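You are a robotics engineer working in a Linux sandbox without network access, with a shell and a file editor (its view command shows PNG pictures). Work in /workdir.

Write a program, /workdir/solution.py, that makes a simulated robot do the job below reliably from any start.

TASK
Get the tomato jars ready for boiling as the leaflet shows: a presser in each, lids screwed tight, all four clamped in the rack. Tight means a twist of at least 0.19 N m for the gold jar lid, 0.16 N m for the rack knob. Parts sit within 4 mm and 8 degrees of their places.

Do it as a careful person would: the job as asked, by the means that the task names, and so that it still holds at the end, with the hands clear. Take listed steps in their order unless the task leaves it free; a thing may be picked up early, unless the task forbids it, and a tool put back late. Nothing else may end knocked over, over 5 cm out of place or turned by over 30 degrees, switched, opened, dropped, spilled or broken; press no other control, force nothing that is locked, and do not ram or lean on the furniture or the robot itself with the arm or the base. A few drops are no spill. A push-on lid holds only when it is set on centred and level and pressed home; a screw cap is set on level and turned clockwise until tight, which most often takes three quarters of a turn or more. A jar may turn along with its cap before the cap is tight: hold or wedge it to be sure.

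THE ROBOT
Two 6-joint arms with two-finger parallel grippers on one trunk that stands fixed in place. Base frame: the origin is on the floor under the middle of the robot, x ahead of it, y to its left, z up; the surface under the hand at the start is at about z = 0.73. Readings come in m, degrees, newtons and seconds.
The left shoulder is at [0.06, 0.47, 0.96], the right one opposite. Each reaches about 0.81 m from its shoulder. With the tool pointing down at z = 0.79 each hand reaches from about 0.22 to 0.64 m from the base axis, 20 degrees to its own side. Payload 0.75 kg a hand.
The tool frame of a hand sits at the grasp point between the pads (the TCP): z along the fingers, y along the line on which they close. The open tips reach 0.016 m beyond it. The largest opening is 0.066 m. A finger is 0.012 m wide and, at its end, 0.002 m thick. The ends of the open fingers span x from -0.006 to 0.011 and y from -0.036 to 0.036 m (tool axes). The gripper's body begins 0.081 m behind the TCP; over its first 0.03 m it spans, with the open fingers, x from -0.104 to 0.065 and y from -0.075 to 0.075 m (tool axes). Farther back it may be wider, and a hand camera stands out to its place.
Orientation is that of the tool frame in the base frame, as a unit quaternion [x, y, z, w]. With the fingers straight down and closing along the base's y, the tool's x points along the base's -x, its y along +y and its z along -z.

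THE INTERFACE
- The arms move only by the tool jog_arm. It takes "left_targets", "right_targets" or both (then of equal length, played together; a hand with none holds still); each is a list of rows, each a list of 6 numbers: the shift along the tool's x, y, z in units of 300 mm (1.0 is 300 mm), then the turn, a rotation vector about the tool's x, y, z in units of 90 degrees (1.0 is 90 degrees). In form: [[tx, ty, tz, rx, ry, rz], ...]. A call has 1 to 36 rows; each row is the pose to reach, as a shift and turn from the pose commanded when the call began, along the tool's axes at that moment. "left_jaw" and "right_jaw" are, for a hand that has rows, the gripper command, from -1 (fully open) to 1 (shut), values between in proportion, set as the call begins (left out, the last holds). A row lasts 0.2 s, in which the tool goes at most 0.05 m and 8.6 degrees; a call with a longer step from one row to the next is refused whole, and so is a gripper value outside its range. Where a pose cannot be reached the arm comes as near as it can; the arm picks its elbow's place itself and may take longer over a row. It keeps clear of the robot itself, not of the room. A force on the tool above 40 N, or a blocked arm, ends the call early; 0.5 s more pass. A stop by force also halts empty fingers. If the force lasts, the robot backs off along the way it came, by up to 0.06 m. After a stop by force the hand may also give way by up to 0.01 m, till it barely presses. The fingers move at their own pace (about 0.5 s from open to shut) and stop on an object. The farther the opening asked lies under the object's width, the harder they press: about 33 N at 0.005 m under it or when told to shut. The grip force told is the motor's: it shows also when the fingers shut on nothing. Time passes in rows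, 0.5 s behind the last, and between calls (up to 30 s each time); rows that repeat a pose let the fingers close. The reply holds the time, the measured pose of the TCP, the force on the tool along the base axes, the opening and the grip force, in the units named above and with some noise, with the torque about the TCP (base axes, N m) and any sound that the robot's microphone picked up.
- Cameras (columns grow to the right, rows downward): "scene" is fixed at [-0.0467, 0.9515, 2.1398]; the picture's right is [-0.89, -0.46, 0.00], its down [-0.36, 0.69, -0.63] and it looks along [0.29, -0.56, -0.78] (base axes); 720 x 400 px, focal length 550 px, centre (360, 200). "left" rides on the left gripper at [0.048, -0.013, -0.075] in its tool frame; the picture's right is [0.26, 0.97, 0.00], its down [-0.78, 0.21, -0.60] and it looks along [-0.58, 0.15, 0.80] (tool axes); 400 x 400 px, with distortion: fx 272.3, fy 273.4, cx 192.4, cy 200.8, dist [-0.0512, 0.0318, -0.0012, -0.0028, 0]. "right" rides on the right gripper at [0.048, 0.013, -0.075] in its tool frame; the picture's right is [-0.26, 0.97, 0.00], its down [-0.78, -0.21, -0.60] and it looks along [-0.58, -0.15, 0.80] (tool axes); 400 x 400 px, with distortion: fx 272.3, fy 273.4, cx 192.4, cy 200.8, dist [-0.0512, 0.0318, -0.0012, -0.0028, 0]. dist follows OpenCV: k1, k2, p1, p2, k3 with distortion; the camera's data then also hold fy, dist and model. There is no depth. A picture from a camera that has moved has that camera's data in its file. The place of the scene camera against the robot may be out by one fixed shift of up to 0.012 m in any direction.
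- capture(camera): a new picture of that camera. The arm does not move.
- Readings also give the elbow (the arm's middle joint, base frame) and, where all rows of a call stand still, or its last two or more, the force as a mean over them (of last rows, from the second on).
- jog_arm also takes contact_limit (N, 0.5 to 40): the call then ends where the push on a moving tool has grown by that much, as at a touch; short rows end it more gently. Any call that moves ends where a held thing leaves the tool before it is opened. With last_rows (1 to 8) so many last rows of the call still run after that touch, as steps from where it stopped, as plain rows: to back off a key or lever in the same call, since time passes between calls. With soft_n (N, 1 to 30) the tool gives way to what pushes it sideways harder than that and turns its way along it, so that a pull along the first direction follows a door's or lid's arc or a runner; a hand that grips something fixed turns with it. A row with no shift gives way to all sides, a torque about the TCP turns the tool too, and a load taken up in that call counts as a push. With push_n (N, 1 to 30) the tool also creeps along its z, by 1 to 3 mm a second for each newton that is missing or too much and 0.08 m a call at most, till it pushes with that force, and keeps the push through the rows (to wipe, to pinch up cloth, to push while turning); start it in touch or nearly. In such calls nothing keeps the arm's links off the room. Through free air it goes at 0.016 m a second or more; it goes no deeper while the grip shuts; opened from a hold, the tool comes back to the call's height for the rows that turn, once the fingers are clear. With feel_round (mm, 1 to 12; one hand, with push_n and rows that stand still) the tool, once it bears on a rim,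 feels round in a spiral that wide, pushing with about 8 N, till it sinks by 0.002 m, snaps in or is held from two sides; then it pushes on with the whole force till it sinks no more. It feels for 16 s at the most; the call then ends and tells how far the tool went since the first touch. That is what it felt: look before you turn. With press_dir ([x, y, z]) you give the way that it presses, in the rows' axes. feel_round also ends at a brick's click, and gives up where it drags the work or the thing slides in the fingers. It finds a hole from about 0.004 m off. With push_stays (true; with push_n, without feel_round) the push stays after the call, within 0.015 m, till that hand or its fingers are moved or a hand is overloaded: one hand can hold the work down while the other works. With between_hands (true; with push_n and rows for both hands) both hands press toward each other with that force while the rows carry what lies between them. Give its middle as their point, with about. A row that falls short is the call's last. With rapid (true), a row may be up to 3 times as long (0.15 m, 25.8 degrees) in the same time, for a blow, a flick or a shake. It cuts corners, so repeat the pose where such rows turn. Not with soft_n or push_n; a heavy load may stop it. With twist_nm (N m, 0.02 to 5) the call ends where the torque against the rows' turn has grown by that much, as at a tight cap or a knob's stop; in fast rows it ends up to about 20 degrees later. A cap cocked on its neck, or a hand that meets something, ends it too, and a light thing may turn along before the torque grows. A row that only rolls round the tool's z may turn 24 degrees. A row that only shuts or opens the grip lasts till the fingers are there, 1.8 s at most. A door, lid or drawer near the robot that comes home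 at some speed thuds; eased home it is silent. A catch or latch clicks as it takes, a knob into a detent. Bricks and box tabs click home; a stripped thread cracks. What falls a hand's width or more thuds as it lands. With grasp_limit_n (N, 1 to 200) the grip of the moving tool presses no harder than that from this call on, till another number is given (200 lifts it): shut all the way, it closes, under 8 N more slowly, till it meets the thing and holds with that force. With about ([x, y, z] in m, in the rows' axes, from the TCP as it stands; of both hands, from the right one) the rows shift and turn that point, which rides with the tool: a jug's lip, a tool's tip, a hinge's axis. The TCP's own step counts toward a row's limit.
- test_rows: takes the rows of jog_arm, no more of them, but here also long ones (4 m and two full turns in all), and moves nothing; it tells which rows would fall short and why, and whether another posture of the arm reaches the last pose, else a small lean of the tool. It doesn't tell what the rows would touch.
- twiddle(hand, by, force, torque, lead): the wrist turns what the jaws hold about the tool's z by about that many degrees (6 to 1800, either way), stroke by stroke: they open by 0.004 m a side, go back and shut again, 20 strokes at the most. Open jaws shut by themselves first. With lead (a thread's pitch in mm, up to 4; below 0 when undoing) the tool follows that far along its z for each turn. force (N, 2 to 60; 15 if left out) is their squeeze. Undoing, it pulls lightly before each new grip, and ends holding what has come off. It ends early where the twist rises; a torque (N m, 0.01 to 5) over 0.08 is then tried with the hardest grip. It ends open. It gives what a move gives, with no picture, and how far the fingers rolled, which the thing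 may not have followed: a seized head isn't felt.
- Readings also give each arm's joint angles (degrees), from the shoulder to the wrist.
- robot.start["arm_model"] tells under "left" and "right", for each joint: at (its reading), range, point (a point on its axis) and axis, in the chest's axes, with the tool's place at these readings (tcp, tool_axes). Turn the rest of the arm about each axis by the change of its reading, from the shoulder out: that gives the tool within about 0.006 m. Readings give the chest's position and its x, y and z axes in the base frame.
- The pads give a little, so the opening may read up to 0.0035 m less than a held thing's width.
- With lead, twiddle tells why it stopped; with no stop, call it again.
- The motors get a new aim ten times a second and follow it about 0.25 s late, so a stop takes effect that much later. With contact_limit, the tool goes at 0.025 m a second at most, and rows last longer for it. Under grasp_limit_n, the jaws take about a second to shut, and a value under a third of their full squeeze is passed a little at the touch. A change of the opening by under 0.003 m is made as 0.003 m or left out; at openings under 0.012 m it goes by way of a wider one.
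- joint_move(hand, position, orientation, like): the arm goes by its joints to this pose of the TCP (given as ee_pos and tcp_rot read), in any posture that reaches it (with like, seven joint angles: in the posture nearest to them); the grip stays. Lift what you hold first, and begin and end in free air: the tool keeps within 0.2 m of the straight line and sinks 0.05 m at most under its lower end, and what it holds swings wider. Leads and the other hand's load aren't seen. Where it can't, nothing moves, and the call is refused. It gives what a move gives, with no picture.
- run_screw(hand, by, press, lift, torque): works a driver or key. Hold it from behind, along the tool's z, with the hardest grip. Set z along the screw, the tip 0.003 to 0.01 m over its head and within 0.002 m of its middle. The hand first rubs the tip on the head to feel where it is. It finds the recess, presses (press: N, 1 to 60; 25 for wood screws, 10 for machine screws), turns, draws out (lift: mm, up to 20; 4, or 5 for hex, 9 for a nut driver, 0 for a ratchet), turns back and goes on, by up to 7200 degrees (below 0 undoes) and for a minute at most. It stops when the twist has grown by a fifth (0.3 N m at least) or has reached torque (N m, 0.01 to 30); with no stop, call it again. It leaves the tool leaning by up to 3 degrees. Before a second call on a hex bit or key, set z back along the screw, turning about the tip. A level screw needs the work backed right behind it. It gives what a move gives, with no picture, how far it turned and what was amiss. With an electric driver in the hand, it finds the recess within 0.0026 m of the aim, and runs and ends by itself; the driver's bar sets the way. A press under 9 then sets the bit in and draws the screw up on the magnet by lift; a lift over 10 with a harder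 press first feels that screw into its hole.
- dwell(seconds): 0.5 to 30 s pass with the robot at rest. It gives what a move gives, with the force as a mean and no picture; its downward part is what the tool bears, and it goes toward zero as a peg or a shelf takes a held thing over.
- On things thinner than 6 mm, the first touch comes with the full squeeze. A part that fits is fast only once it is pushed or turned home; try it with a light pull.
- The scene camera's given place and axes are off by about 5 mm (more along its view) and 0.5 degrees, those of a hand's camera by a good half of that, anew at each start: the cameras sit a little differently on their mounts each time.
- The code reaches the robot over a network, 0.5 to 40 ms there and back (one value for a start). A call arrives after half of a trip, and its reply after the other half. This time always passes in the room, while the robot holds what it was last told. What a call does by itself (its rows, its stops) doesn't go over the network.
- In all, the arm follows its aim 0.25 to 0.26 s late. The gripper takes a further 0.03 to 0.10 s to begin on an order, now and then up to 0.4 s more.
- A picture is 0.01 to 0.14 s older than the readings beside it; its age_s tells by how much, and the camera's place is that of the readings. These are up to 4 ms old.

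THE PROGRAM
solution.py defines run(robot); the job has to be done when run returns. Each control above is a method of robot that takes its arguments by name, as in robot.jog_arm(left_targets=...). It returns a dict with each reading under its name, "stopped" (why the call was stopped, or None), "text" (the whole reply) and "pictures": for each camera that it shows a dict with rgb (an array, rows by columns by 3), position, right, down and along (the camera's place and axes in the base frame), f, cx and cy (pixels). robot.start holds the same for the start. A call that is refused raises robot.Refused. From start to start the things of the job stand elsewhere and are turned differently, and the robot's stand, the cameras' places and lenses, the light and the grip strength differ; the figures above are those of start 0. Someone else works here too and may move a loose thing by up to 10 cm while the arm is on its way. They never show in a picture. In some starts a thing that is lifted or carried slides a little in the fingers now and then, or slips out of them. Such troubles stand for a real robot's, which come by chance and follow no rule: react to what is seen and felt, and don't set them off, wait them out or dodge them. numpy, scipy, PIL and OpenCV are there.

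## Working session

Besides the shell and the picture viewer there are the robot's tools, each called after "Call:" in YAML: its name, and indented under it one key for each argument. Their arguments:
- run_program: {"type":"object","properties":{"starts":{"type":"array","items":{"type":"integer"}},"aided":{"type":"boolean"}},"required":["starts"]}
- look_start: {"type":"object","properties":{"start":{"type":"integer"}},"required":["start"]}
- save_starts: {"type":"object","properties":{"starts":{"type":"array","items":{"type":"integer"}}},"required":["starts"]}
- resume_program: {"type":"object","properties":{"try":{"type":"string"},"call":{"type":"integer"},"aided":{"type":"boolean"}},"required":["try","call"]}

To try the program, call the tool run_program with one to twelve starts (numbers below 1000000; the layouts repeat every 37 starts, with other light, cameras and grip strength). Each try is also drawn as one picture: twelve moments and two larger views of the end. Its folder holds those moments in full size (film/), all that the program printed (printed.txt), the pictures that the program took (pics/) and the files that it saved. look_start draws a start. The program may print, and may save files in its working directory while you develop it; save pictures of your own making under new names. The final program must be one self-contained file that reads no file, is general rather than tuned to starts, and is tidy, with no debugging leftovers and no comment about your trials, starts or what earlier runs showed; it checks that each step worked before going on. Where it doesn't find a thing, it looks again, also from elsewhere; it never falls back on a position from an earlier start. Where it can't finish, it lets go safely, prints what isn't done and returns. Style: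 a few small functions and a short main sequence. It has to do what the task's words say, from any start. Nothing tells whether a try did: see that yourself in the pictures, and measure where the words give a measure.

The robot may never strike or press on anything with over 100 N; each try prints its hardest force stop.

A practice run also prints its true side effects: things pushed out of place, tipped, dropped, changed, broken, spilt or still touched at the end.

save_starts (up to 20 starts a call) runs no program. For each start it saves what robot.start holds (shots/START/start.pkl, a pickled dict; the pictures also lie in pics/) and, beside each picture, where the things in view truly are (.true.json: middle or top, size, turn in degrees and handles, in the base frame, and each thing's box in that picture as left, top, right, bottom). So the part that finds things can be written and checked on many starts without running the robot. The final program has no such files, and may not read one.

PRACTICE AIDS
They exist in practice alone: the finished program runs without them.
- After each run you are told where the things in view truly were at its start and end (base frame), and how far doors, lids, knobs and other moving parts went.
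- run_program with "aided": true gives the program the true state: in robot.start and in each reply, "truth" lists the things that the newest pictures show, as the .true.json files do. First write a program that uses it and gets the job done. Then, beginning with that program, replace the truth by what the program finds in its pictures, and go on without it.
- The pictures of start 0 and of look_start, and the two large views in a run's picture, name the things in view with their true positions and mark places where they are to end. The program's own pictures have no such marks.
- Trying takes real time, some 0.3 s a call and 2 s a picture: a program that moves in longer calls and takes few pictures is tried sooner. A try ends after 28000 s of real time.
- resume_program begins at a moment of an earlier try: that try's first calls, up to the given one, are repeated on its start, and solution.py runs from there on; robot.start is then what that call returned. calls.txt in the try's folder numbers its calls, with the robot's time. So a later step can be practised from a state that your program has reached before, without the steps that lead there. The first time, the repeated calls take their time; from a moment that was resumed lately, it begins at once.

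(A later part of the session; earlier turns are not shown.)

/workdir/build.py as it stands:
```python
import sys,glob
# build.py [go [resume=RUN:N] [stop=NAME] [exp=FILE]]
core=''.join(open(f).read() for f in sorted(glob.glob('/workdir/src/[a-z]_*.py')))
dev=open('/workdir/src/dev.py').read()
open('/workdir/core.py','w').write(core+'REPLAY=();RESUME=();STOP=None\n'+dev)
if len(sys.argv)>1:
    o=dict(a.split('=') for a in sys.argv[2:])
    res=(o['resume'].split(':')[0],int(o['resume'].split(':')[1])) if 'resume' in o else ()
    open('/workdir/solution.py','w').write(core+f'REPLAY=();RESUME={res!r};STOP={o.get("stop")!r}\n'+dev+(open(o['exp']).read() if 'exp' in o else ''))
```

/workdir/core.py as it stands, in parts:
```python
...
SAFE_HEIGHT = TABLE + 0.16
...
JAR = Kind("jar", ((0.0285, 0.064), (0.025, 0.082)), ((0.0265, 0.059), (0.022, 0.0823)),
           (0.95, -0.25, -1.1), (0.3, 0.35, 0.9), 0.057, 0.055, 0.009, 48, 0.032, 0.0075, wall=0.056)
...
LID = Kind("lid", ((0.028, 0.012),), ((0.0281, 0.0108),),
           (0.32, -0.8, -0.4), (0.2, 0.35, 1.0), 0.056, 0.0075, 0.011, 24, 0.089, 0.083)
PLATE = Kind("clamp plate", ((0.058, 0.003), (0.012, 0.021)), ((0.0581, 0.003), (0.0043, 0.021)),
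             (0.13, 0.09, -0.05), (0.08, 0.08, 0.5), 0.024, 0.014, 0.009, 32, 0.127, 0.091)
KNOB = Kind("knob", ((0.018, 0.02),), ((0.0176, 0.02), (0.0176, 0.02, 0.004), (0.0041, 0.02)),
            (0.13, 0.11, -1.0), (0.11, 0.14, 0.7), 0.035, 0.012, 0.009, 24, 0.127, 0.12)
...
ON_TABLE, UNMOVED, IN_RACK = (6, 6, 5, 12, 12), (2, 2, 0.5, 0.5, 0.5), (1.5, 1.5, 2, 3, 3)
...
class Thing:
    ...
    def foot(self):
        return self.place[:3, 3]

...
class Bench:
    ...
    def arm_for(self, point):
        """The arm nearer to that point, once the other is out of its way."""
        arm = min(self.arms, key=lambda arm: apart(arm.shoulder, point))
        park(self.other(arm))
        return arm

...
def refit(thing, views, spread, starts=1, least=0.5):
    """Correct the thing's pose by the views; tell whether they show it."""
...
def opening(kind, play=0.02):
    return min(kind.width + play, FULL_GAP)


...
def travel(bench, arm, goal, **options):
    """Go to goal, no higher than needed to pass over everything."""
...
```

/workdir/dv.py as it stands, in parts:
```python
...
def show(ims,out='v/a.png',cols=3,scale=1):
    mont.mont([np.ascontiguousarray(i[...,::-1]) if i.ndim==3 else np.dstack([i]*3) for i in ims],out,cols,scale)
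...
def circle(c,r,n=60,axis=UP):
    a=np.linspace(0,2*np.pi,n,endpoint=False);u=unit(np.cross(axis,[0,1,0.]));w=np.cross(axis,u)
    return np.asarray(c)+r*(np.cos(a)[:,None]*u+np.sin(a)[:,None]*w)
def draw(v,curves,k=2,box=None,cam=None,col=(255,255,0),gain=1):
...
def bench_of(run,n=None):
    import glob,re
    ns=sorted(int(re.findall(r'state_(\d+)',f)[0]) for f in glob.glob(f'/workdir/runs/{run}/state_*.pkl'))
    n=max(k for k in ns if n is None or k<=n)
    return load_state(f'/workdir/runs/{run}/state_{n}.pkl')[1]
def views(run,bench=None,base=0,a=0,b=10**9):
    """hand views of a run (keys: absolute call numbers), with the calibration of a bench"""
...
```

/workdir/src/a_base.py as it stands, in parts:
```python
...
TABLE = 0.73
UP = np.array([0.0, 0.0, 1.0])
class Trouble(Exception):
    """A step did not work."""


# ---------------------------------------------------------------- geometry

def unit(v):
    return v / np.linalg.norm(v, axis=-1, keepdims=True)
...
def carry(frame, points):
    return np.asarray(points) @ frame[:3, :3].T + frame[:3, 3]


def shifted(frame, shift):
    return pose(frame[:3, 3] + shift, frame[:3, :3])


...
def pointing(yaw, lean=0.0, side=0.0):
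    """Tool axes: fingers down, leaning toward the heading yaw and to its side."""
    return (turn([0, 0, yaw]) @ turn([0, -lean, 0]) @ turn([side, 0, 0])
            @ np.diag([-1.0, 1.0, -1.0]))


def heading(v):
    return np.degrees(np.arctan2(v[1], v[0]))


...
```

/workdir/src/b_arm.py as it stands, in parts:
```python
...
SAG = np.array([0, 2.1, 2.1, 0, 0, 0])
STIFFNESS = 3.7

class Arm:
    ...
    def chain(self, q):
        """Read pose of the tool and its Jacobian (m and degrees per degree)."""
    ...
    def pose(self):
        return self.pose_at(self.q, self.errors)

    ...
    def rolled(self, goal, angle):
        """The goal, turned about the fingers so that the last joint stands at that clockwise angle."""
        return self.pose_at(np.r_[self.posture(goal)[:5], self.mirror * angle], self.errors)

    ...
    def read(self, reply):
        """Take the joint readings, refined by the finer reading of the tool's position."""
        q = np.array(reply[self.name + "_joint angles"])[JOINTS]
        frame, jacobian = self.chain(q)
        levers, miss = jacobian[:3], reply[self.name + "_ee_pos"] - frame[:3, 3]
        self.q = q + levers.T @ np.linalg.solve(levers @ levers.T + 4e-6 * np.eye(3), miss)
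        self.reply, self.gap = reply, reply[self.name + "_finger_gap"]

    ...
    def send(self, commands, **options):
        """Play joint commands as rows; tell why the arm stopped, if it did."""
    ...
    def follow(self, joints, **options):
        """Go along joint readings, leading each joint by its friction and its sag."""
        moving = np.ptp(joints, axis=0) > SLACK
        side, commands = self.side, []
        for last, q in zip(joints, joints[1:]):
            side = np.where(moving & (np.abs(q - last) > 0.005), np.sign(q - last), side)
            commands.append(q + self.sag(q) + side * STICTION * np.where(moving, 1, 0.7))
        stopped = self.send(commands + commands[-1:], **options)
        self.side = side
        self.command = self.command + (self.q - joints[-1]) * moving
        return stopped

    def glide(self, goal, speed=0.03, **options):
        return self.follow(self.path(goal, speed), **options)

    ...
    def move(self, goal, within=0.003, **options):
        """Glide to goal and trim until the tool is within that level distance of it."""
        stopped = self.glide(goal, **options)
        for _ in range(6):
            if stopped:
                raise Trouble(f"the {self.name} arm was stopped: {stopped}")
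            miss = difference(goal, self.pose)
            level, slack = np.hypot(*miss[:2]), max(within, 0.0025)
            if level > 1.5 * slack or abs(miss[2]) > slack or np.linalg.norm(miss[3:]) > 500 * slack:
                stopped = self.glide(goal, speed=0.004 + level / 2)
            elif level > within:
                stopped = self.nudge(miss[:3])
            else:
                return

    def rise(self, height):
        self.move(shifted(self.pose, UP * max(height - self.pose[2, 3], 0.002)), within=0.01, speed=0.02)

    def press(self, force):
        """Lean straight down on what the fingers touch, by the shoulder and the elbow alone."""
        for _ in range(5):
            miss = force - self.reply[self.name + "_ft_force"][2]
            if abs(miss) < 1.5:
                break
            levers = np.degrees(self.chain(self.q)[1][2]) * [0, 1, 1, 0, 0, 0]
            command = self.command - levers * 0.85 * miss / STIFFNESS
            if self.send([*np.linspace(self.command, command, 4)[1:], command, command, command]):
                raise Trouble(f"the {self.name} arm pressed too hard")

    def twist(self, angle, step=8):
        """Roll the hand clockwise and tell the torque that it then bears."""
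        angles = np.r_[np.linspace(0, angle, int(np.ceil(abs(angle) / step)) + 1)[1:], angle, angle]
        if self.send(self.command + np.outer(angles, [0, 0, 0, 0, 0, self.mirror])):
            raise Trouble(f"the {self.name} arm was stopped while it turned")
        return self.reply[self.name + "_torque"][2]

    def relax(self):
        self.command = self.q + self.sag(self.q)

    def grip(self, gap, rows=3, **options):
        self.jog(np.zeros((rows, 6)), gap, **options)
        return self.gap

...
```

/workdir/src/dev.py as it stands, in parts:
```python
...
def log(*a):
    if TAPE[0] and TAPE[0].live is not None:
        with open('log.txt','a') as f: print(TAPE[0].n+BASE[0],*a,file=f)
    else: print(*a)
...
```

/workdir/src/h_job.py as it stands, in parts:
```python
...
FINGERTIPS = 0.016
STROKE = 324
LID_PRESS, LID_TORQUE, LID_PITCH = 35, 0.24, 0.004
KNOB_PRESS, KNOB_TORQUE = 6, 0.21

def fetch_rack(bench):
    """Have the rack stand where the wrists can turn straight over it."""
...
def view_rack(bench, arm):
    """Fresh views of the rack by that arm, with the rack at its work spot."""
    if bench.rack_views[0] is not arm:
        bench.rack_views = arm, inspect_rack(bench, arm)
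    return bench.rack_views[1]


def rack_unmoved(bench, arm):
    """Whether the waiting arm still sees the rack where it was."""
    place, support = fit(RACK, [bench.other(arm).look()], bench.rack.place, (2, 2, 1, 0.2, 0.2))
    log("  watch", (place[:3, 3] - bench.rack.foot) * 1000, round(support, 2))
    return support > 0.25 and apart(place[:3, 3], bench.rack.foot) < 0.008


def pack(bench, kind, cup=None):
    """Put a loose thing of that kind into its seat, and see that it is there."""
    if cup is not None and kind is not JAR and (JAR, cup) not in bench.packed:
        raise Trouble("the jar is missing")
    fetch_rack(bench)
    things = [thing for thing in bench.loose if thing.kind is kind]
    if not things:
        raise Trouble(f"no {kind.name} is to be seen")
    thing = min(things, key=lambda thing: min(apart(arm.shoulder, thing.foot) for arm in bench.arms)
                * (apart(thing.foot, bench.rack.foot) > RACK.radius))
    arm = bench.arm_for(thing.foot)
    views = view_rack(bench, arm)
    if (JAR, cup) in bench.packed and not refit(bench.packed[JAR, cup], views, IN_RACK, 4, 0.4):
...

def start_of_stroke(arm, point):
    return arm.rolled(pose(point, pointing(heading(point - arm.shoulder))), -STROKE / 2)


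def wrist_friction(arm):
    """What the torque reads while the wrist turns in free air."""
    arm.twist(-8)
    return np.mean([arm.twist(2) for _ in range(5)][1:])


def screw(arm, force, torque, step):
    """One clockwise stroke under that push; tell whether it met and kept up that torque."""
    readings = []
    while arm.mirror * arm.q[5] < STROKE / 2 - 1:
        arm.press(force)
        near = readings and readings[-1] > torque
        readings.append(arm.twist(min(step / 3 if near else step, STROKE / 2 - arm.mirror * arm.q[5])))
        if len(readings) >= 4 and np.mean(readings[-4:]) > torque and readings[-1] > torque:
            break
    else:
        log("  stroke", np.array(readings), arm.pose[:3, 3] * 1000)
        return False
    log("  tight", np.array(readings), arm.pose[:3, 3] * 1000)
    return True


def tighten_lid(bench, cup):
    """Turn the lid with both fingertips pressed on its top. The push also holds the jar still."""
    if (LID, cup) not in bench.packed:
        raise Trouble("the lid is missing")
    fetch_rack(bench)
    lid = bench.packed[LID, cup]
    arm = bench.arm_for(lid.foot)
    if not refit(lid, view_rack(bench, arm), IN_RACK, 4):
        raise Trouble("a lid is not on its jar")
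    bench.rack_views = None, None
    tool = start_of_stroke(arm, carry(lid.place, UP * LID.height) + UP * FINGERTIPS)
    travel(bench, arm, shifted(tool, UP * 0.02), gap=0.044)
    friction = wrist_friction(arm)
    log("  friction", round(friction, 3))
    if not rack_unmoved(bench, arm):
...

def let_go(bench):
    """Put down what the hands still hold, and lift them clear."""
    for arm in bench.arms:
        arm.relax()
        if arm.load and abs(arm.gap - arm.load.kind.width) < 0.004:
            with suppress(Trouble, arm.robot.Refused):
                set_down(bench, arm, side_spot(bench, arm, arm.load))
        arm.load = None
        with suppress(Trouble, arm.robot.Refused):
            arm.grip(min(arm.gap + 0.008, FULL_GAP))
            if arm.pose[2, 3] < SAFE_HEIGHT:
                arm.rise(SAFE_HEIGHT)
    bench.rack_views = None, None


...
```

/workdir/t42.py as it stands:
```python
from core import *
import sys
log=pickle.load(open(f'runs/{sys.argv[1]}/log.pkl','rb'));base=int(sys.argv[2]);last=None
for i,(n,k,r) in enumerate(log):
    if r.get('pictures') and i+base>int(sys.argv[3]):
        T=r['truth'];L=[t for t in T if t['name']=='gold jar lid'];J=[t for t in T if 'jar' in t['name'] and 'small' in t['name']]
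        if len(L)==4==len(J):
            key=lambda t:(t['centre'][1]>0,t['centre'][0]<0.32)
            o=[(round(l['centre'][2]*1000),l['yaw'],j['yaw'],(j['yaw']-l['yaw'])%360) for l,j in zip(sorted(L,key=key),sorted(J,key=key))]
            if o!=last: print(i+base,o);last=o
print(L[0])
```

```bash
cd /workdir && grep -v "rack \[\|fit" $(ls -d runs/* | tail -1)/log.txt | cut -c1-260
```

```text
551 == tighten_lid [0]
565 run [ 1.8  1.6 20.6] -3.441846107114177 (170.0, 56.0) (171.0, 98.0)
582    0.16 3.3 30.4 False 32.0 False turned 40 [-2.3 -2.1  2.9] 0.18 -0.18 0.22 stopped in row 11 (right hand): the torque grew by the amount asked; the commanded pose is now the measured one -15.0 345.0
591    0.2 9.2 27.8 False 29.7 False 31.0 False turned 59 [ 1.9  0.1 31.4] 0.16 0.39 0.07 None -57.0 348.0
600    0.24 4.7 26.4 False 30.5 False 35.2 False turned 60 [ 5.5  6.7 35.5] 0.26 0.4 -0.15 None -109.0 351.0
608    0.28 5.8 27.6 False 28.6 False 33.4 False turned 60 [ 4.2  2.8 34.1] 0.17 0.43 0.17 None -149.0 351.0
617 done tightening lid 1 186s
617 == tighten_lid [1]
630 run [-0.9 -2.6 19.1] -3.4857611448029235 (92.0, 331.0) (94.0, 13.0)
642    0.16 6.2 28.7 False 31.8 False 35.4 False turned 59 [-2.9 -3.8 32.6] 0.24 0.44 -0.07 None -33.0 346.0
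651    0.2 0.7 30.0 False 31.4 False 37.6 False turned 14 [-1.1 -0.9  1.9] 0.14 -0.12 0.36 stopped in row 5 (right hand): the torque grew by the amount asked; the commanded pose is now the measured one -47.0 346.0
659    0.24 6.5 30.5 False 30.5 False 34.1 False turned 8 [-1.7 -1.7  1.7] 0.01 -0.08 0.4 stopped in row 3 (right hand): the torque grew by the amount asked; the commanded pose is now the measured one -56.0 347.0
667    0.28 5.5 29.6 False 32.3 False 36.1 False turned 22 [-0.1  0.1  2. ] 0.09 -0.11 0.38 stopped in row 7 (right hand): the torque grew by the amount asked; the commanded pose is now the measured one -76.0 348.0
674 done tightening lid 2 156s
674 == tighten_lid [2]
695 run [ 3.  -4.5 21.4] -3.501505347348055 (-12.0, 8.0) (-11.0, 49.0)
707    0.16 3.8 27.2 False 31.2 False 33.9 False turned 59 [-6.5  4.7 34.2] -0.17 0.2 -0.31 None -29.0 347.0
716    0.2 0.4 31.6 False 32.2 False turned 49 [-1.1  2.9  1.2] -0.16 -0.15 0.17 stopped in row 13 (left hand): the torque grew by the amount asked; the commanded pose is now the measured one -55.0 348.0
723    0.24 5.3 28.2 False 29.6 False 34.8 False turned 9 [-2.   3.1  0.6] -0.09 -0.14 0.52 stopped in row 3 (left hand): the torque grew by the amount asked; the commanded pose is now the measured one -57.0 348.0
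730    0.28 2.1 26.5 False 29.3 False 35.5 False turned 18 [-0.9  2.   1.6] -0.07 -0.13 -0.02 stopped in row 6 (left hand): the force on the tool passed its limit at 40 N (the readings are from after the stop); the commanded pose is now the measured one -60.0 
738 done tightening lid 3 162s
738 == tighten_lid [3]
751 run [-2.2  3.  20.4] -3.4783571003826896 (131.0, 290.0) (132.0, 331.0)
765    0.16 6.1 30.3 False 33.1 False 34.8 False turned 60 [-0.4 -1.2 35.2] -0.17 0.17 0.02 None -29.0 348.0
774    0.2 5.7 30.2 False 31.4 False 36.5 False turned 60 [-4.2  1.8 36.1] -0.01 0.18 -0.38 None -76.0 349.0
783    0.24 5.6 29.7 False 34.4 False 35.5 False turned 59 [-2.4 -1.7 31.9] -0.05 0.22 -0.37 None -134.0 349.0
792    0.28 2.0 30.9 False 32.1 False 32.7 False turned 59 [-7.1 -5.3 34. ] -0.2 0.27 1.05 None -141.0 349.0
799 done tightening lid 4 174s
```

```bash
cd /workdir && python - <<'E'
p='src/b_arm.py';s=open(p).read()
a=s.index("    def press(self, force):");b=s.index("    def relax(self):")
s=s[:a]+'''    def press(self, force):
        """Lean on what the fingers touch until it bears that force, by the shoulder and the elbow alone."""
        for _ in range(3):
            miss = force - self.reply[self.name + "_ft_force"][2]
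            if miss < 1.2:
                break
            levers = np.degrees(self.chain(self.q)[1][2]) * [0, 1, 1, 0, 0, 0]
            command = self.command - levers * miss / STIFFNESS
            if self.send([*np.linspace(self.command, command, 4)[1:], *[command] * 4]):
                raise Stopped(f"the {self.name} arm pressed too hard")

    def twist(self, angle):
        """Roll the hand clockwise and tell the torque that it then bears."""
        angles = np.linspace(0, angle, int(np.ceil(abs(angle) / 8)) + 1)[1:]
        if self.send(self.command + np.outer(angles, [0, 0, 0, 0, 0, self.mirror])):
            raise Stopped(f"the {self.name} arm was stopped while it turned")
        return self.reply[self.name + "_torque"][2]

'''+s[b:]
s=s.replace("STIFFNESS = 3.7","STIFFNESS = 4.8")
s=s.replace('''raise Trouble(f"the {self.name} arm was stopped: {stopped}")''','''raise Stopped(f"the {self.name} arm was stopped: {stopped}")''')
open(p,'w').write(s)
p='src/a_base.py';s=open(p).read()
s=s.replace('''    """A step did not work."""
''','''    """A step did not work."""


class Stopped(Trouble):
    """A move ended early."""
''')
open(p,'w').write(s)
p='src/h_job.py';s=open(p).read()
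a=s.index("def start_of_stroke");b=s.index("def let_go(bench):")
s=s[:a]+'''def start_of_stroke(arm, point):
    return arm.rolled(pose(point, pointing(heading(point - arm.shoulder))), -STROKE / 2)


def rub_lid(arm, tool, force, steps):
    """One clockwise stroke with the fingertips pressed on the lid; tells how far the lid sank
    and the torques read. Lowers tool along with the lid."""
    arm.move(shifted(tool, UP * 0.006), within=0.0008, speed=0.005)
    arm.glide(shifted(arm.pose, UP * (tool[2, 3] - 0.002 - arm.pose[2, 3])), speed=0.003)
    try:
        arm.press(force)
        top, torques = arm.pose[2, 3], []
        for _ in range(steps):
            torques.append(arm.twist(STROKE / 12))
            arm.press(RUN_PRESS)
        tool[2, 3] = arm.pose[2, 3]
        log("  rub", force, round((top - tool[2, 3]) * 1000, 2), np.array(torques), arm.reply[arm.name + "_ft_force"], dev_angle(arm))
        return top - tool[2, 3], torques
    finally:
        arm.rise(tool[2, 3] + 0.012)


def screw_lid(arm, tool):
    """Run the lid down, then press harder and turn on until it has dragged the jar round twice.
    Returns the twist that this took."""
    sunk, torques = rub_lid(arm, tool, RUN_PRESS, 12)
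    if sunk > 0.6 * LID_PITCH:
        arm.running_torque = np.median(torques)
    force, held = TIGHT_PRESS, []
    for _ in range(8):
        try:
            sunk, torques = rub_lid(arm, tool, force, 6)
        except Stopped:
            log("  stopped", force)
            force -= 0.7
            continue
        held = held + torques if sunk < LID_PITCH / 4 else []
        if len(held) > 6:
            return np.percentile(held, 75) - arm.running_torque
    return 0


def tighten_lid(bench, cup):
    """Turn the lid with both fingertips pressed on its top. The push also holds the jar still."""
    fetch_rack(bench)
    lid = bench.packed[LID, cup]
    arm = bench.arm_for(lid.foot)
    if not refit(lid, view_rack(bench, arm), IN_RACK, 4):
        raise Trouble("a lid is not on its jar")
    bench.rack_views = None, None
    tool = start_of_stroke(arm, carry(lid.place, UP * LID.height) + UP * FINGERTIPS)
    travel(bench, arm, shifted(tool, UP * 0.02), gap=0.044)
    if not rack_unmoved(bench, arm):
        raise Trouble("the rack has moved")
    twist = screw_lid(arm, tool)
    log("  twist", round(twist, 3))
    arm.rise(SAFE_HEIGHT)
    seen = refit(lid, view_rack(bench, arm), IN_RACK, 4)
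    if not seen or lid.tilt > 4 or lid.foot[2] > TABLE + LID.seat - LID_PITCH / 4:
        raise Trouble("a lid has not gone down on its thread")


def screw_knob(arm, idle):
    """One clockwise stroke with the knob in the fingers; tell whether it came tight."""
    twists = [0]
    while arm.mirror * arm.q[5] < STROKE / 2 - 1:
        step = 3 if twists[-1] > KNOB_TWIST else 15
        twists.append(arm.twist(min(step, STROKE / 2 - arm.mirror * arm.q[5])) - idle)
        if min(twists[-3:]) > KNOB_TWIST and np.mean(twists[-3:]) > 1.6 * KNOB_TWIST:
            log("  tight", np.array(twists), arm.pose[:3, 3] * 1000)
            return True
    log("  stroke", np.array(twists), arm.pose[:3, 3] * 1000)
    return False


def tighten_knob(bench):
    """Run the knob down the post, stroke by stroke, until it clamps the plate."""
    knob = bench.packed[KNOB, None]
    arm = bench.arm_for(knob.foot)
    if not refit(knob, view_rack(bench, arm), IN_RACK, 4, 0.4):
        raise Trouble("the knob is not on the post")
    bench.rack_views = None, None
    tool = start_of_stroke(arm, np.r_[knob.foot[:2], TABLE + KNOB.seat + FINGERTIPS])
    travel(bench, arm, shifted(tool, UP * 0.04), gap=opening(KNOB, 0.014))
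    idle = np.mean([arm.twist(15) for _ in range(6)])
    log("  friction", round(idle, 3))
    if not rack_unmoved(bench, arm):
        raise Trouble("the rack has moved")
    for _ in range(12):
        arm.move(tool, within=0.0008, speed=0.008)
        if abs(arm.grip(0) - KNOB.width) > 0.004:
            raise Trouble("the grip on the knob failed")
        arm.press(KNOB_PRESS)
        tight = screw_knob(arm, idle)
        arm.grip(opening(KNOB, 0.014))
        if tight:
            arm.rise(SAFE_HEIGHT + 0.02)
            seen = refit(knob, view_rack(bench, arm), IN_RACK, 4, 0.4)
            if seen and knob.foot[2] < TABLE + PLATE.seat + PLATE.height + 0.003:
                return
            break
    raise Trouble("the knob does not get tight")


'''+s[b:]
s=s.replace('''LID_PRESS, LID_TORQUE, LID_PITCH = 35, 0.24, 0.004
KNOB_PRESS, KNOB_TORQUE = 6, 0.21''','''RUN_PRESS, TIGHT_PRESS, LID_TWIST, LID_PITCH = 26, 34.5, 0.19, 0.004
KNOB_PRESS, KNOB_TWIST = 8, 0.16''')
s=s.replace('''    if cup is not None and kind is not JAR and (JAR, cup) not in bench.packed:
        raise Trouble("the jar is missing")
''','')
open(p,'w').write(s)
p='src/dev.py';s=open(p).read()
s=s.replace("KINDS={","""def dev_angle(arm): return ''
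def lid_angles(T):
    L=[t for t in T if t['name']=='gold jar lid' and t['centre'][2]>0.8];J=[t for t in T if t['name']=='small tomato jar']
    key=lambda t:(t['centre'][1]>np.mean([l['centre'][1] for l in L]),t['centre'][0]<np.mean([l['centre'][0] for l in L]))
    if len(L)==4==len(J): return np.array([(j['yaw']-l['yaw'])%360 for l,j in zip(sorted(L,key=key),sorted(J,key=key))])
KINDS={""")
open(p,'w').write(s)
E
python build.py go resume=027_start0:551
```

```text
(no output)
```

Call:
resume_program:
  try: "027_start0"
  call: 551
  aided: true

```text
start 0: the program ran to its end; ended at 1485 s after 211 calls; force stops 0; side effects: none; picture: runs/031_start0/film.png
truly, at the start (base frame, m): boiling rack middle [0.456, -0.041, 0.794], turned -93.0 degrees; small tomato jar middle [0.481, 0.145, 0.779], turned -45.0 degrees; jar presser middle [0.402, 0.113, 0.746], turned -90.0 degrees; small tomato jar middle [0.591, 0.274, 0.779], turned 78.0 degrees; jar presser middle [0.309, 0.285, 0.738], turned 3.0 degrees; small tomato jar middle [0.634, 0.146, 0.779], turned 171.0 degrees; jar presser middle [0.386, 0.323, 0.746], turned -42.0 degrees; small tomato jar middle [0.488, 0.314, 0.779], turned -77.0 degrees; jar presser middle [0.275, 0.18, 0.738], turned -7.0 degrees; clamp plate middle [0.595, -0.251, 0.748], turned -92.0 degrees; gold jar lid middle [0.403, -0.304, 0.744], turned 41.0 degrees; gold jar lid middle [0.252, -0.263, 0.736], turned 178.0 degrees; gold jar lid middle [0.56, -0.375, 0.744], turned 90.0 degrees; gold jar lid middle [0.489, -0.306, 0.744], turned -92.0 degrees; rack knob middle [0.468, -0.21, 0.748], turned -93.0 degrees; tomato jar board middle [0.515, 0.215, 0.734], turned -90.0 degrees
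truly, at the end (base frame, m): boiling rack middle [0.321, -0.002, 0.794], turned -94.0 degrees; small tomato jar middle [0.37, 0.039, 0.778], turned -11.0 degrees; jar presser middle [0.277, 0.044, 0.807], turned -69.0 degrees; small tomato jar middle [0.272, -0.046, 0.778], turned 94.0 degrees; jar presser middle [0.363, -0.055, 0.807], turned 118.0 degrees; small tomato jar middle [0.278, 0.045, 0.778], turned 132.0 degrees; jar presser middle [0.271, -0.044, 0.807], turned -83.0 degrees; small tomato jar middle [0.363, -0.053, 0.778], turned -98.0 degrees; jar presser middle [0.368, 0.039, 0.807], turned -15.0 degrees; clamp plate middle [0.595, -0.251, 0.748], turned -92.0 degrees; gold jar lid middle [0.272, -0.046, 0.819], turned 81.0 degrees; gold jar lid middle [0.363, -0.053, 0.815], turned 179.0 degrees; gold jar lid middle [0.278, 0.045, 0.819], turned 161.0 degrees; gold jar lid middle [0.37, 0.039, 0.819], turned -61.0 degrees; rack knob middle [0.468, -0.21, 0.748], turned -93.0 degrees; tomato jar board middle [0.515, 0.215, 0.734], turned -90.0 degrees
Trouble: row 1 steps farther than a row can; nothing moved
Trouble: row 1 steps farther than a row can; nothing moved
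Trouble: row 1 steps farther than a row can; nothing moved
Trouble: row 1 steps farther than a row can; nothing moved
Not done: tightening lid 1
```

```bash
cd /workdir && R=$(ls runs | tail -1); grep -v "rack \[" runs/$R/log.txt | cut -c1-220; python t42.py $R 551 551 | cut -c1-150 | head -12
```

```text
551 == tighten_lid [0]
551   fit lid [365.43 -52.85 813.23] 0.5 0.95
555   watch [ 0.88  1.56 -0.26] 0.71
580   rub 26 3.59 [0.29 0.33 0.3  0.29 0.33 0.29 0.28 0.29 0.27 0.27 0.24 0.23] [-6.6, -7.3, 24.9] 
580 TROUBLE row 1 steps farther than a row can; nothing moved
612 survey [('c', 596, -252), ('k', 470, -212)]
612 == tighten_lid [0]
616   fit lid [365.24 -54.8  810.42] 2.7 0.86
620   watch [ 0.59  1.72 -0.24] 0.7
636   rub 26 0.12 [0.36 0.43 0.49 0.45 0.46 0.39 0.48 0.44 0.42 0.36 0.4  0.38] [2.3, 2.2, 25.4] 
636 TROUBLE row 1 steps farther than a row can; nothing moved
667 survey [('c', 596, -252), ('k', 470, -212)]
667 == tighten_lid [0]
671   fit lid [364.7  -55.05 810.91] 2.9 0.83
675   watch [ 0.32  1.54 -0.17] 0.73
694   rub 26 -0.39 [0.34 0.4  0.44 0.47 0.43 0.39 0.44 0.44 0.49 0.42 0.42 0.41] [2.6, 1.5, 27.3] 
694 TROUBLE row 1 steps farther than a row can; nothing moved
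726 survey [('c', 596, -252), ('k', 470, -212)]
726 == tighten_lid [0]
730   fit lid [364.93 -54.83 810.52] 2.9 0.86
734   watch [ 0.73  1.53 -0.38] 0.72
752   rub 26 0.02 [0.45 0.49 0.39 0.38 0.36 0.36 0.47 0.44 0.42 0.37 0.4  0.36] [1.8, 2.6, 25.6] 
752 TROUBLE row 1 steps farther than a row can; nothing moved
555 [(819, 73.0, 171.0, 98.0), (819, 81.0, 94.0, 13.0), (819, -60.0, -11.0, 49.0), (819, 161.0, 132.0, 331.0)]
589 [(815, 94.0, 166.0, 72.0), (819, 81.0, 94.0, 13.0), (819, -60.0, -11.0, 49.0), (819, 161.0, 132.0, 331.0)]
644 [(815, 131.0, -146.0, 83.0), (819, 81.0, 94.0, 13.0), (819, -60.0, -11.0, 49.0), (819, 161.0, 132.0, 331.0)]
703 [(815, 144.0, -133.0, 83.0), (819, 81.0, 94.0, 13.0), (819, -60.0, -11.0, 49.0), (819, 161.0, 132.0, 331.0)]
{'name': 'gold jar lid', 'centre': [0.272, -0.046, 0.819], 'size': [0.056, 0.056, 0.012], 'yaw': 81.0, 'tilt': 0, 'foot_top_z': [0.812, 0.825]}
```

```bash
cd /workdir && python - <<'E'
p='src/b_arm.py';s=open(p).read()
s=s.replace('''        stopped = self.send(commands + commands[-1:], **options)
''','''        easing = np.linspace(self.command, commands[0], int(np.abs(commands[0] - self.command).max() / 1.5) + 2)
        stopped = self.send([*easing[1:-1], *commands, commands[-1]], **options)
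''')
open(p,'w').write(s)
p='src/h_job.py';s=open(p).read()
s=s.replace('''        top, torques = arm.pose[2, 3], []
        for _ in range(steps):
            torques.append(arm.twist(STROKE / 12))
            arm.press(RUN_PRESS)
''','''        top = arm.pose[2, 3]
        torques = [arm.twist(STROKE / 12) for _ in range(steps)]
''')
s=s.replace("lid.tilt > 4 or","lid.tilt > 6 or")
s=s.replace("RUN_PRESS, TIGHT_PRESS, LID_TWIST, LID_PITCH = 26,","RUN_PRESS, TIGHT_PRESS, LID_TWIST, LID_PITCH = 28,")
open(p,'w').write(s)
E
python build.py go resume=027_start0:551
```

```text
(no output)
```

Call:
resume_program:
  try: "027_start0"
  call: 551
  aided: true

```text
start 0: the program ran to its end; ended at 2083 s after 527 calls; force stops 3, the hardest at 44 N; side effects: none; picture: runs/032_start0/film.png
truly, at the start (base frame, m): boiling rack middle [0.456, -0.041, 0.794], turned -93.0 degrees; small tomato jar middle [0.481, 0.145, 0.779], turned -45.0 degrees; jar presser middle [0.402, 0.113, 0.746], turned -90.0 degrees; small tomato jar middle [0.591, 0.274, 0.779], turned 78.0 degrees; jar presser middle [0.309, 0.285, 0.738], turned 3.0 degrees; small tomato jar middle [0.634, 0.146, 0.779], turned 171.0 degrees; jar presser middle [0.386, 0.323, 0.746], turned -42.0 degrees; small tomato jar middle [0.488, 0.314, 0.779], turned -77.0 degrees; jar presser middle [0.275, 0.18, 0.738], turned -7.0 degrees; clamp plate middle [0.595, -0.251, 0.748], turned -92.0 degrees; gold jar lid middle [0.403, -0.304, 0.744], turned 41.0 degrees; gold jar lid middle [0.252, -0.263, 0.736], turned 178.0 degrees; gold jar lid middle [0.56, -0.375, 0.744], turned 90.0 degrees; gold jar lid middle [0.489, -0.306, 0.744], turned -92.0 degrees; rack knob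 middle [0.468, -0.21, 0.748], turned -93.0 degrees; tomato jar board middle [0.515, 0.215, 0.734], turned -90.0 degrees
truly, at the end (base frame, m): boiling rack middle [0.321, -0.002, 0.794], turned -94.0 degrees; small tomato jar middle [0.369, 0.041, 0.778], turned -35.0 degrees; small tomato jar middle [0.272, -0.047, 0.778], turned 165.0 degrees; small tomato jar middle [0.277, 0.047, 0.778], turned 125.0 degrees; small tomato jar middle [0.364, -0.05, 0.778], turned -118.0 degrees; clamp plate middle [0.321, -0.002, 0.832], turned -45.0 degrees; gold jar lid middle [0.272, -0.047, 0.815], turned 162.0 degrees; gold jar lid middle [0.364, -0.05, 0.815], turned 151.0 degrees; gold jar lid middle [0.277, 0.047, 0.815], turned 164.0 degrees; gold jar lid middle [0.369, 0.041, 0.815], turned -72.0 degrees; rack knob middle [0.468, -0.21, 0.748], turned -93.0 degrees; jar lid board middle [0.514, -0.302, 0.734], turned -92.0 degrees; tomato jar board middle [0.515, 0.215, 0.734], turned -90.0 degrees
Trouble: the rack could not be found again
Trouble: the rack could not be found again
Trouble: the rack could not be found again
Trouble: the rack could not be found again
Not done: clamp plate
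```

```bash
cd /workdir && R=$(ls runs | tail -1); grep -v "rack \[" runs/$R/log.txt | cut -c1-220; python t42.py $R 551 551 | cut -c1-150 | head -12
```

```text
551 == tighten_lid [0]
551   fit lid [365.43 -52.85 813.23] 0.5 0.95
555   watch [ 0.88  1.57 -0.27] 0.71
572   rub 28 3.72 [0.29 0.29 0.25 0.27 0.27 0.26 0.23 0.28 0.25 0.23 0.21 0.24] [1.6, 3.6, 27.1] 
584   stopped 34.5
596   rub 33.8 0.3 [0.41 0.4  0.48 0.53 0.57 0.55] [3.4, 3.6, 38.0] 
611   rub 33.8 -0.15 [0.46 0.51 0.55 0.52 0.51 0.6 ] [6.3, 6.3, 38.8] 
612   twist 0.295
617   fit lid [366.21 -51.67 809.87] 0.4 0.95
617 done tightening lid 1 154s
617 == tighten_lid [1]
617   fit lid [273.71 -48.13 813.66] 0.4 0.88
621   watch [ 0.38  1.65 -0.25] 0.73
638   rub 28 3.5 [0.22 0.31 0.36 0.29 0.35 0.23 0.33 0.33 0.3  0.28 0.33 0.27] [2.6, 2.1, 22.9] 
656   rub 34.5 0.41 [0.43 0.44 0.51 0.58 0.49 0.57] [0.5, -1.5, 32.8] 
670   rub 34.5 -0.07 [0.52 0.47 0.44 0.52 0.44 0.56] [0.8, -0.4, 36.9] 
671   twist 0.225
676   fit lid [274.32 -49.22 809.56] 0.6 0.87
676 done tightening lid 2 140s
676 == tighten_lid [2]
681   fit lid [371.49  38.44 814.32] 0.4 0.94
686   watch [-0.65 -0.98  0.27] 0.7
708   rub 28 3.61 [0.14 0.12 0.11 0.16 0.11 0.12 0.12 0.09 0.07 0.12 0.1  0.12] [-0.7, 0.9, 25.7] 
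723   stopped 34.5
738   rub 33.8 -0.07 [0.3  0.32 0.28 0.31 0.35 0.34] [-2.2, 3.8, 30.6] 
755   rub 33.8 -0.2 [0.29 0.29 0.32 0.35 0.35 0.29] [1.4, -2.0, 35.6] 
756   twist 0.223
761   fit lid [370.74  40.43 810.65] 0.4 0.95
761 done tightening lid 3 190s
761 == tighten_lid [3]
761   fit lid [280.65  44.02 813.61] 1.0 0.95
765   watch [-0.62 -0.97  0.28] 0.7
782   rub 28 3.54 [0.11 0.06 0.12 0.14 0.11 0.15 0.1  0.15 0.14 0.17 0.19 0.15] [-0.4, -2.2, 20.9] 
797   rub 34.5 0.37 [0.28 0.33 0.24 0.31 0.31 0.33] [-3.6, 5.5, 33.0] 
814   stopped 34.5
825   rub 33.8 -0.07 [0.34 0.24 0.24 0.25 0.28 0.32] [-0.8, 0.7, 32.7] 
826   twist 0.182
831   fit lid [279.27  45.98 809.77] 1.0 0.94
831 done tightening lid 4 174s
831 == pack ['clamp plate']
840   fit clamp plate [ 596.6  -252.62  737.99] 0.2 0.97
840   plan [28.49  8.  ]
844   fit clamp plate [ 596.35 -252.8   738.04] 0.0 0.95
854   gripped 22.8 [ 2.76 -0.03  7.42]
858   held [-0.07  0.05  0.11  0.16 -0.26  0.  ] 0.88
859   watch [ 0.68  1.44 -0.1 ] 0.73
866   over [ 2.15  0.72 39.04]
867   caught [325.09  -2.43 855.57]
869   down [ 0.87  1.29 -0.31] [-4.2, -7.1, 7.6]
901 TROUBLE the rack could not be found again
929 survey [('c', 322, -4), ('k', 470, -212)]
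929 == pack ['clamp plate']
959 TROUBLE the rack could not be found again
987 survey [('c', 322, -4), ('k', 470, -212)]
987 == pack ['clamp plate']
1017 TROUBLE the rack could not be found again
1045 survey [('c', 322, -4), ('k', 470, -212)]
1045 == pack ['clamp plate']
1075 TROUBLE the rack could not be found again
555 [(819, 73.0, 171.0, 98.0), (819, 81.0, 94.0, 13.0), (819, -60.0, -11.0, 49.0), (819, 161.0, 132.0, 331.0)]
615 [(815, 151.0, -117.0, 92.0), (819, 81.0, 94.0, 13.0), (819, -60.0, -11.0, 49.0), (819, 161.0, 132.0, 331.0)]
674 [(815, 151.0, -117.0, 92.0), (815, 162.0, 165.0, 3.0), (819, -60.0, -11.0, 49.0), (819, 161.0, 132.0, 331.0)]
759 [(815, 151.0, -117.0, 92.0), (815, 162.0, 165.0, 3.0), (815, -72.0, -35.0, 37.0), (819, 161.0, 132.0, 331.0)]
829 [(815, 151.0, -118.0, 91.0), (815, 162.0, 165.0, 3.0), (815, -72.0, -35.0, 37.0), (815, 164.0, 125.0, 321.0)]
{'name': 'gold jar lid', 'centre': [0.272, -0.047, 0.815], 'size': [0.056, 0.056, 0.012], 'yaw': 162.0, 'tilt': 0, 'foot_top_z': [0.809, 0.821]}
```

```bash
cd /workdir && grep "rack \[" runs/032_start0/log.txt | sed -n 1,16p | cut -c1-60 | tr '\n' ';'; cat > t44.py <<'E'
from dv import *
b=bench_of('032_start0',831);V=views('032_start0',b,551,826,890)
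print(list(V))
show([draw(v,[circle(b.rack.foot+UP*0.008,0.102,120)],k=1) for v in V.values()][:12],cols=4)
E
python t44.py
```

```text
617 rack [322.6   -4.35] 0.48;676 rack [322.57  -4.47] 0.47;681 rack [322.84  -3.53] 0.51;761 rack [322.81  -3.54] 0.5;831 rack [322.98  -3.46] 0.5;836 rack [322.51  -4.47] 0.49;875 rack [322.73  -4.19] 0.28;881 rack [322.7   -4.23] 0.58;885 rack [322.85  -4.19] 0.27;891 rack [322.68  -4.06] 0.58;895 rack [322.85  -4.21] 0.29;901 rack [322.82  -4.2 ] 0.58;929 rack [322.86  -3.7 ] 0.63;933 rack [322.74  -4.2 ] 0.27;939 rack [322.62  -4.34] 0.59;943 rack [322.59  -4.18] 0.27;[829, 831, 834, 836, 838, 840, 844, 858, 859, 873, 875, 877, 879, 881, 883, 885, 887, 889]
```

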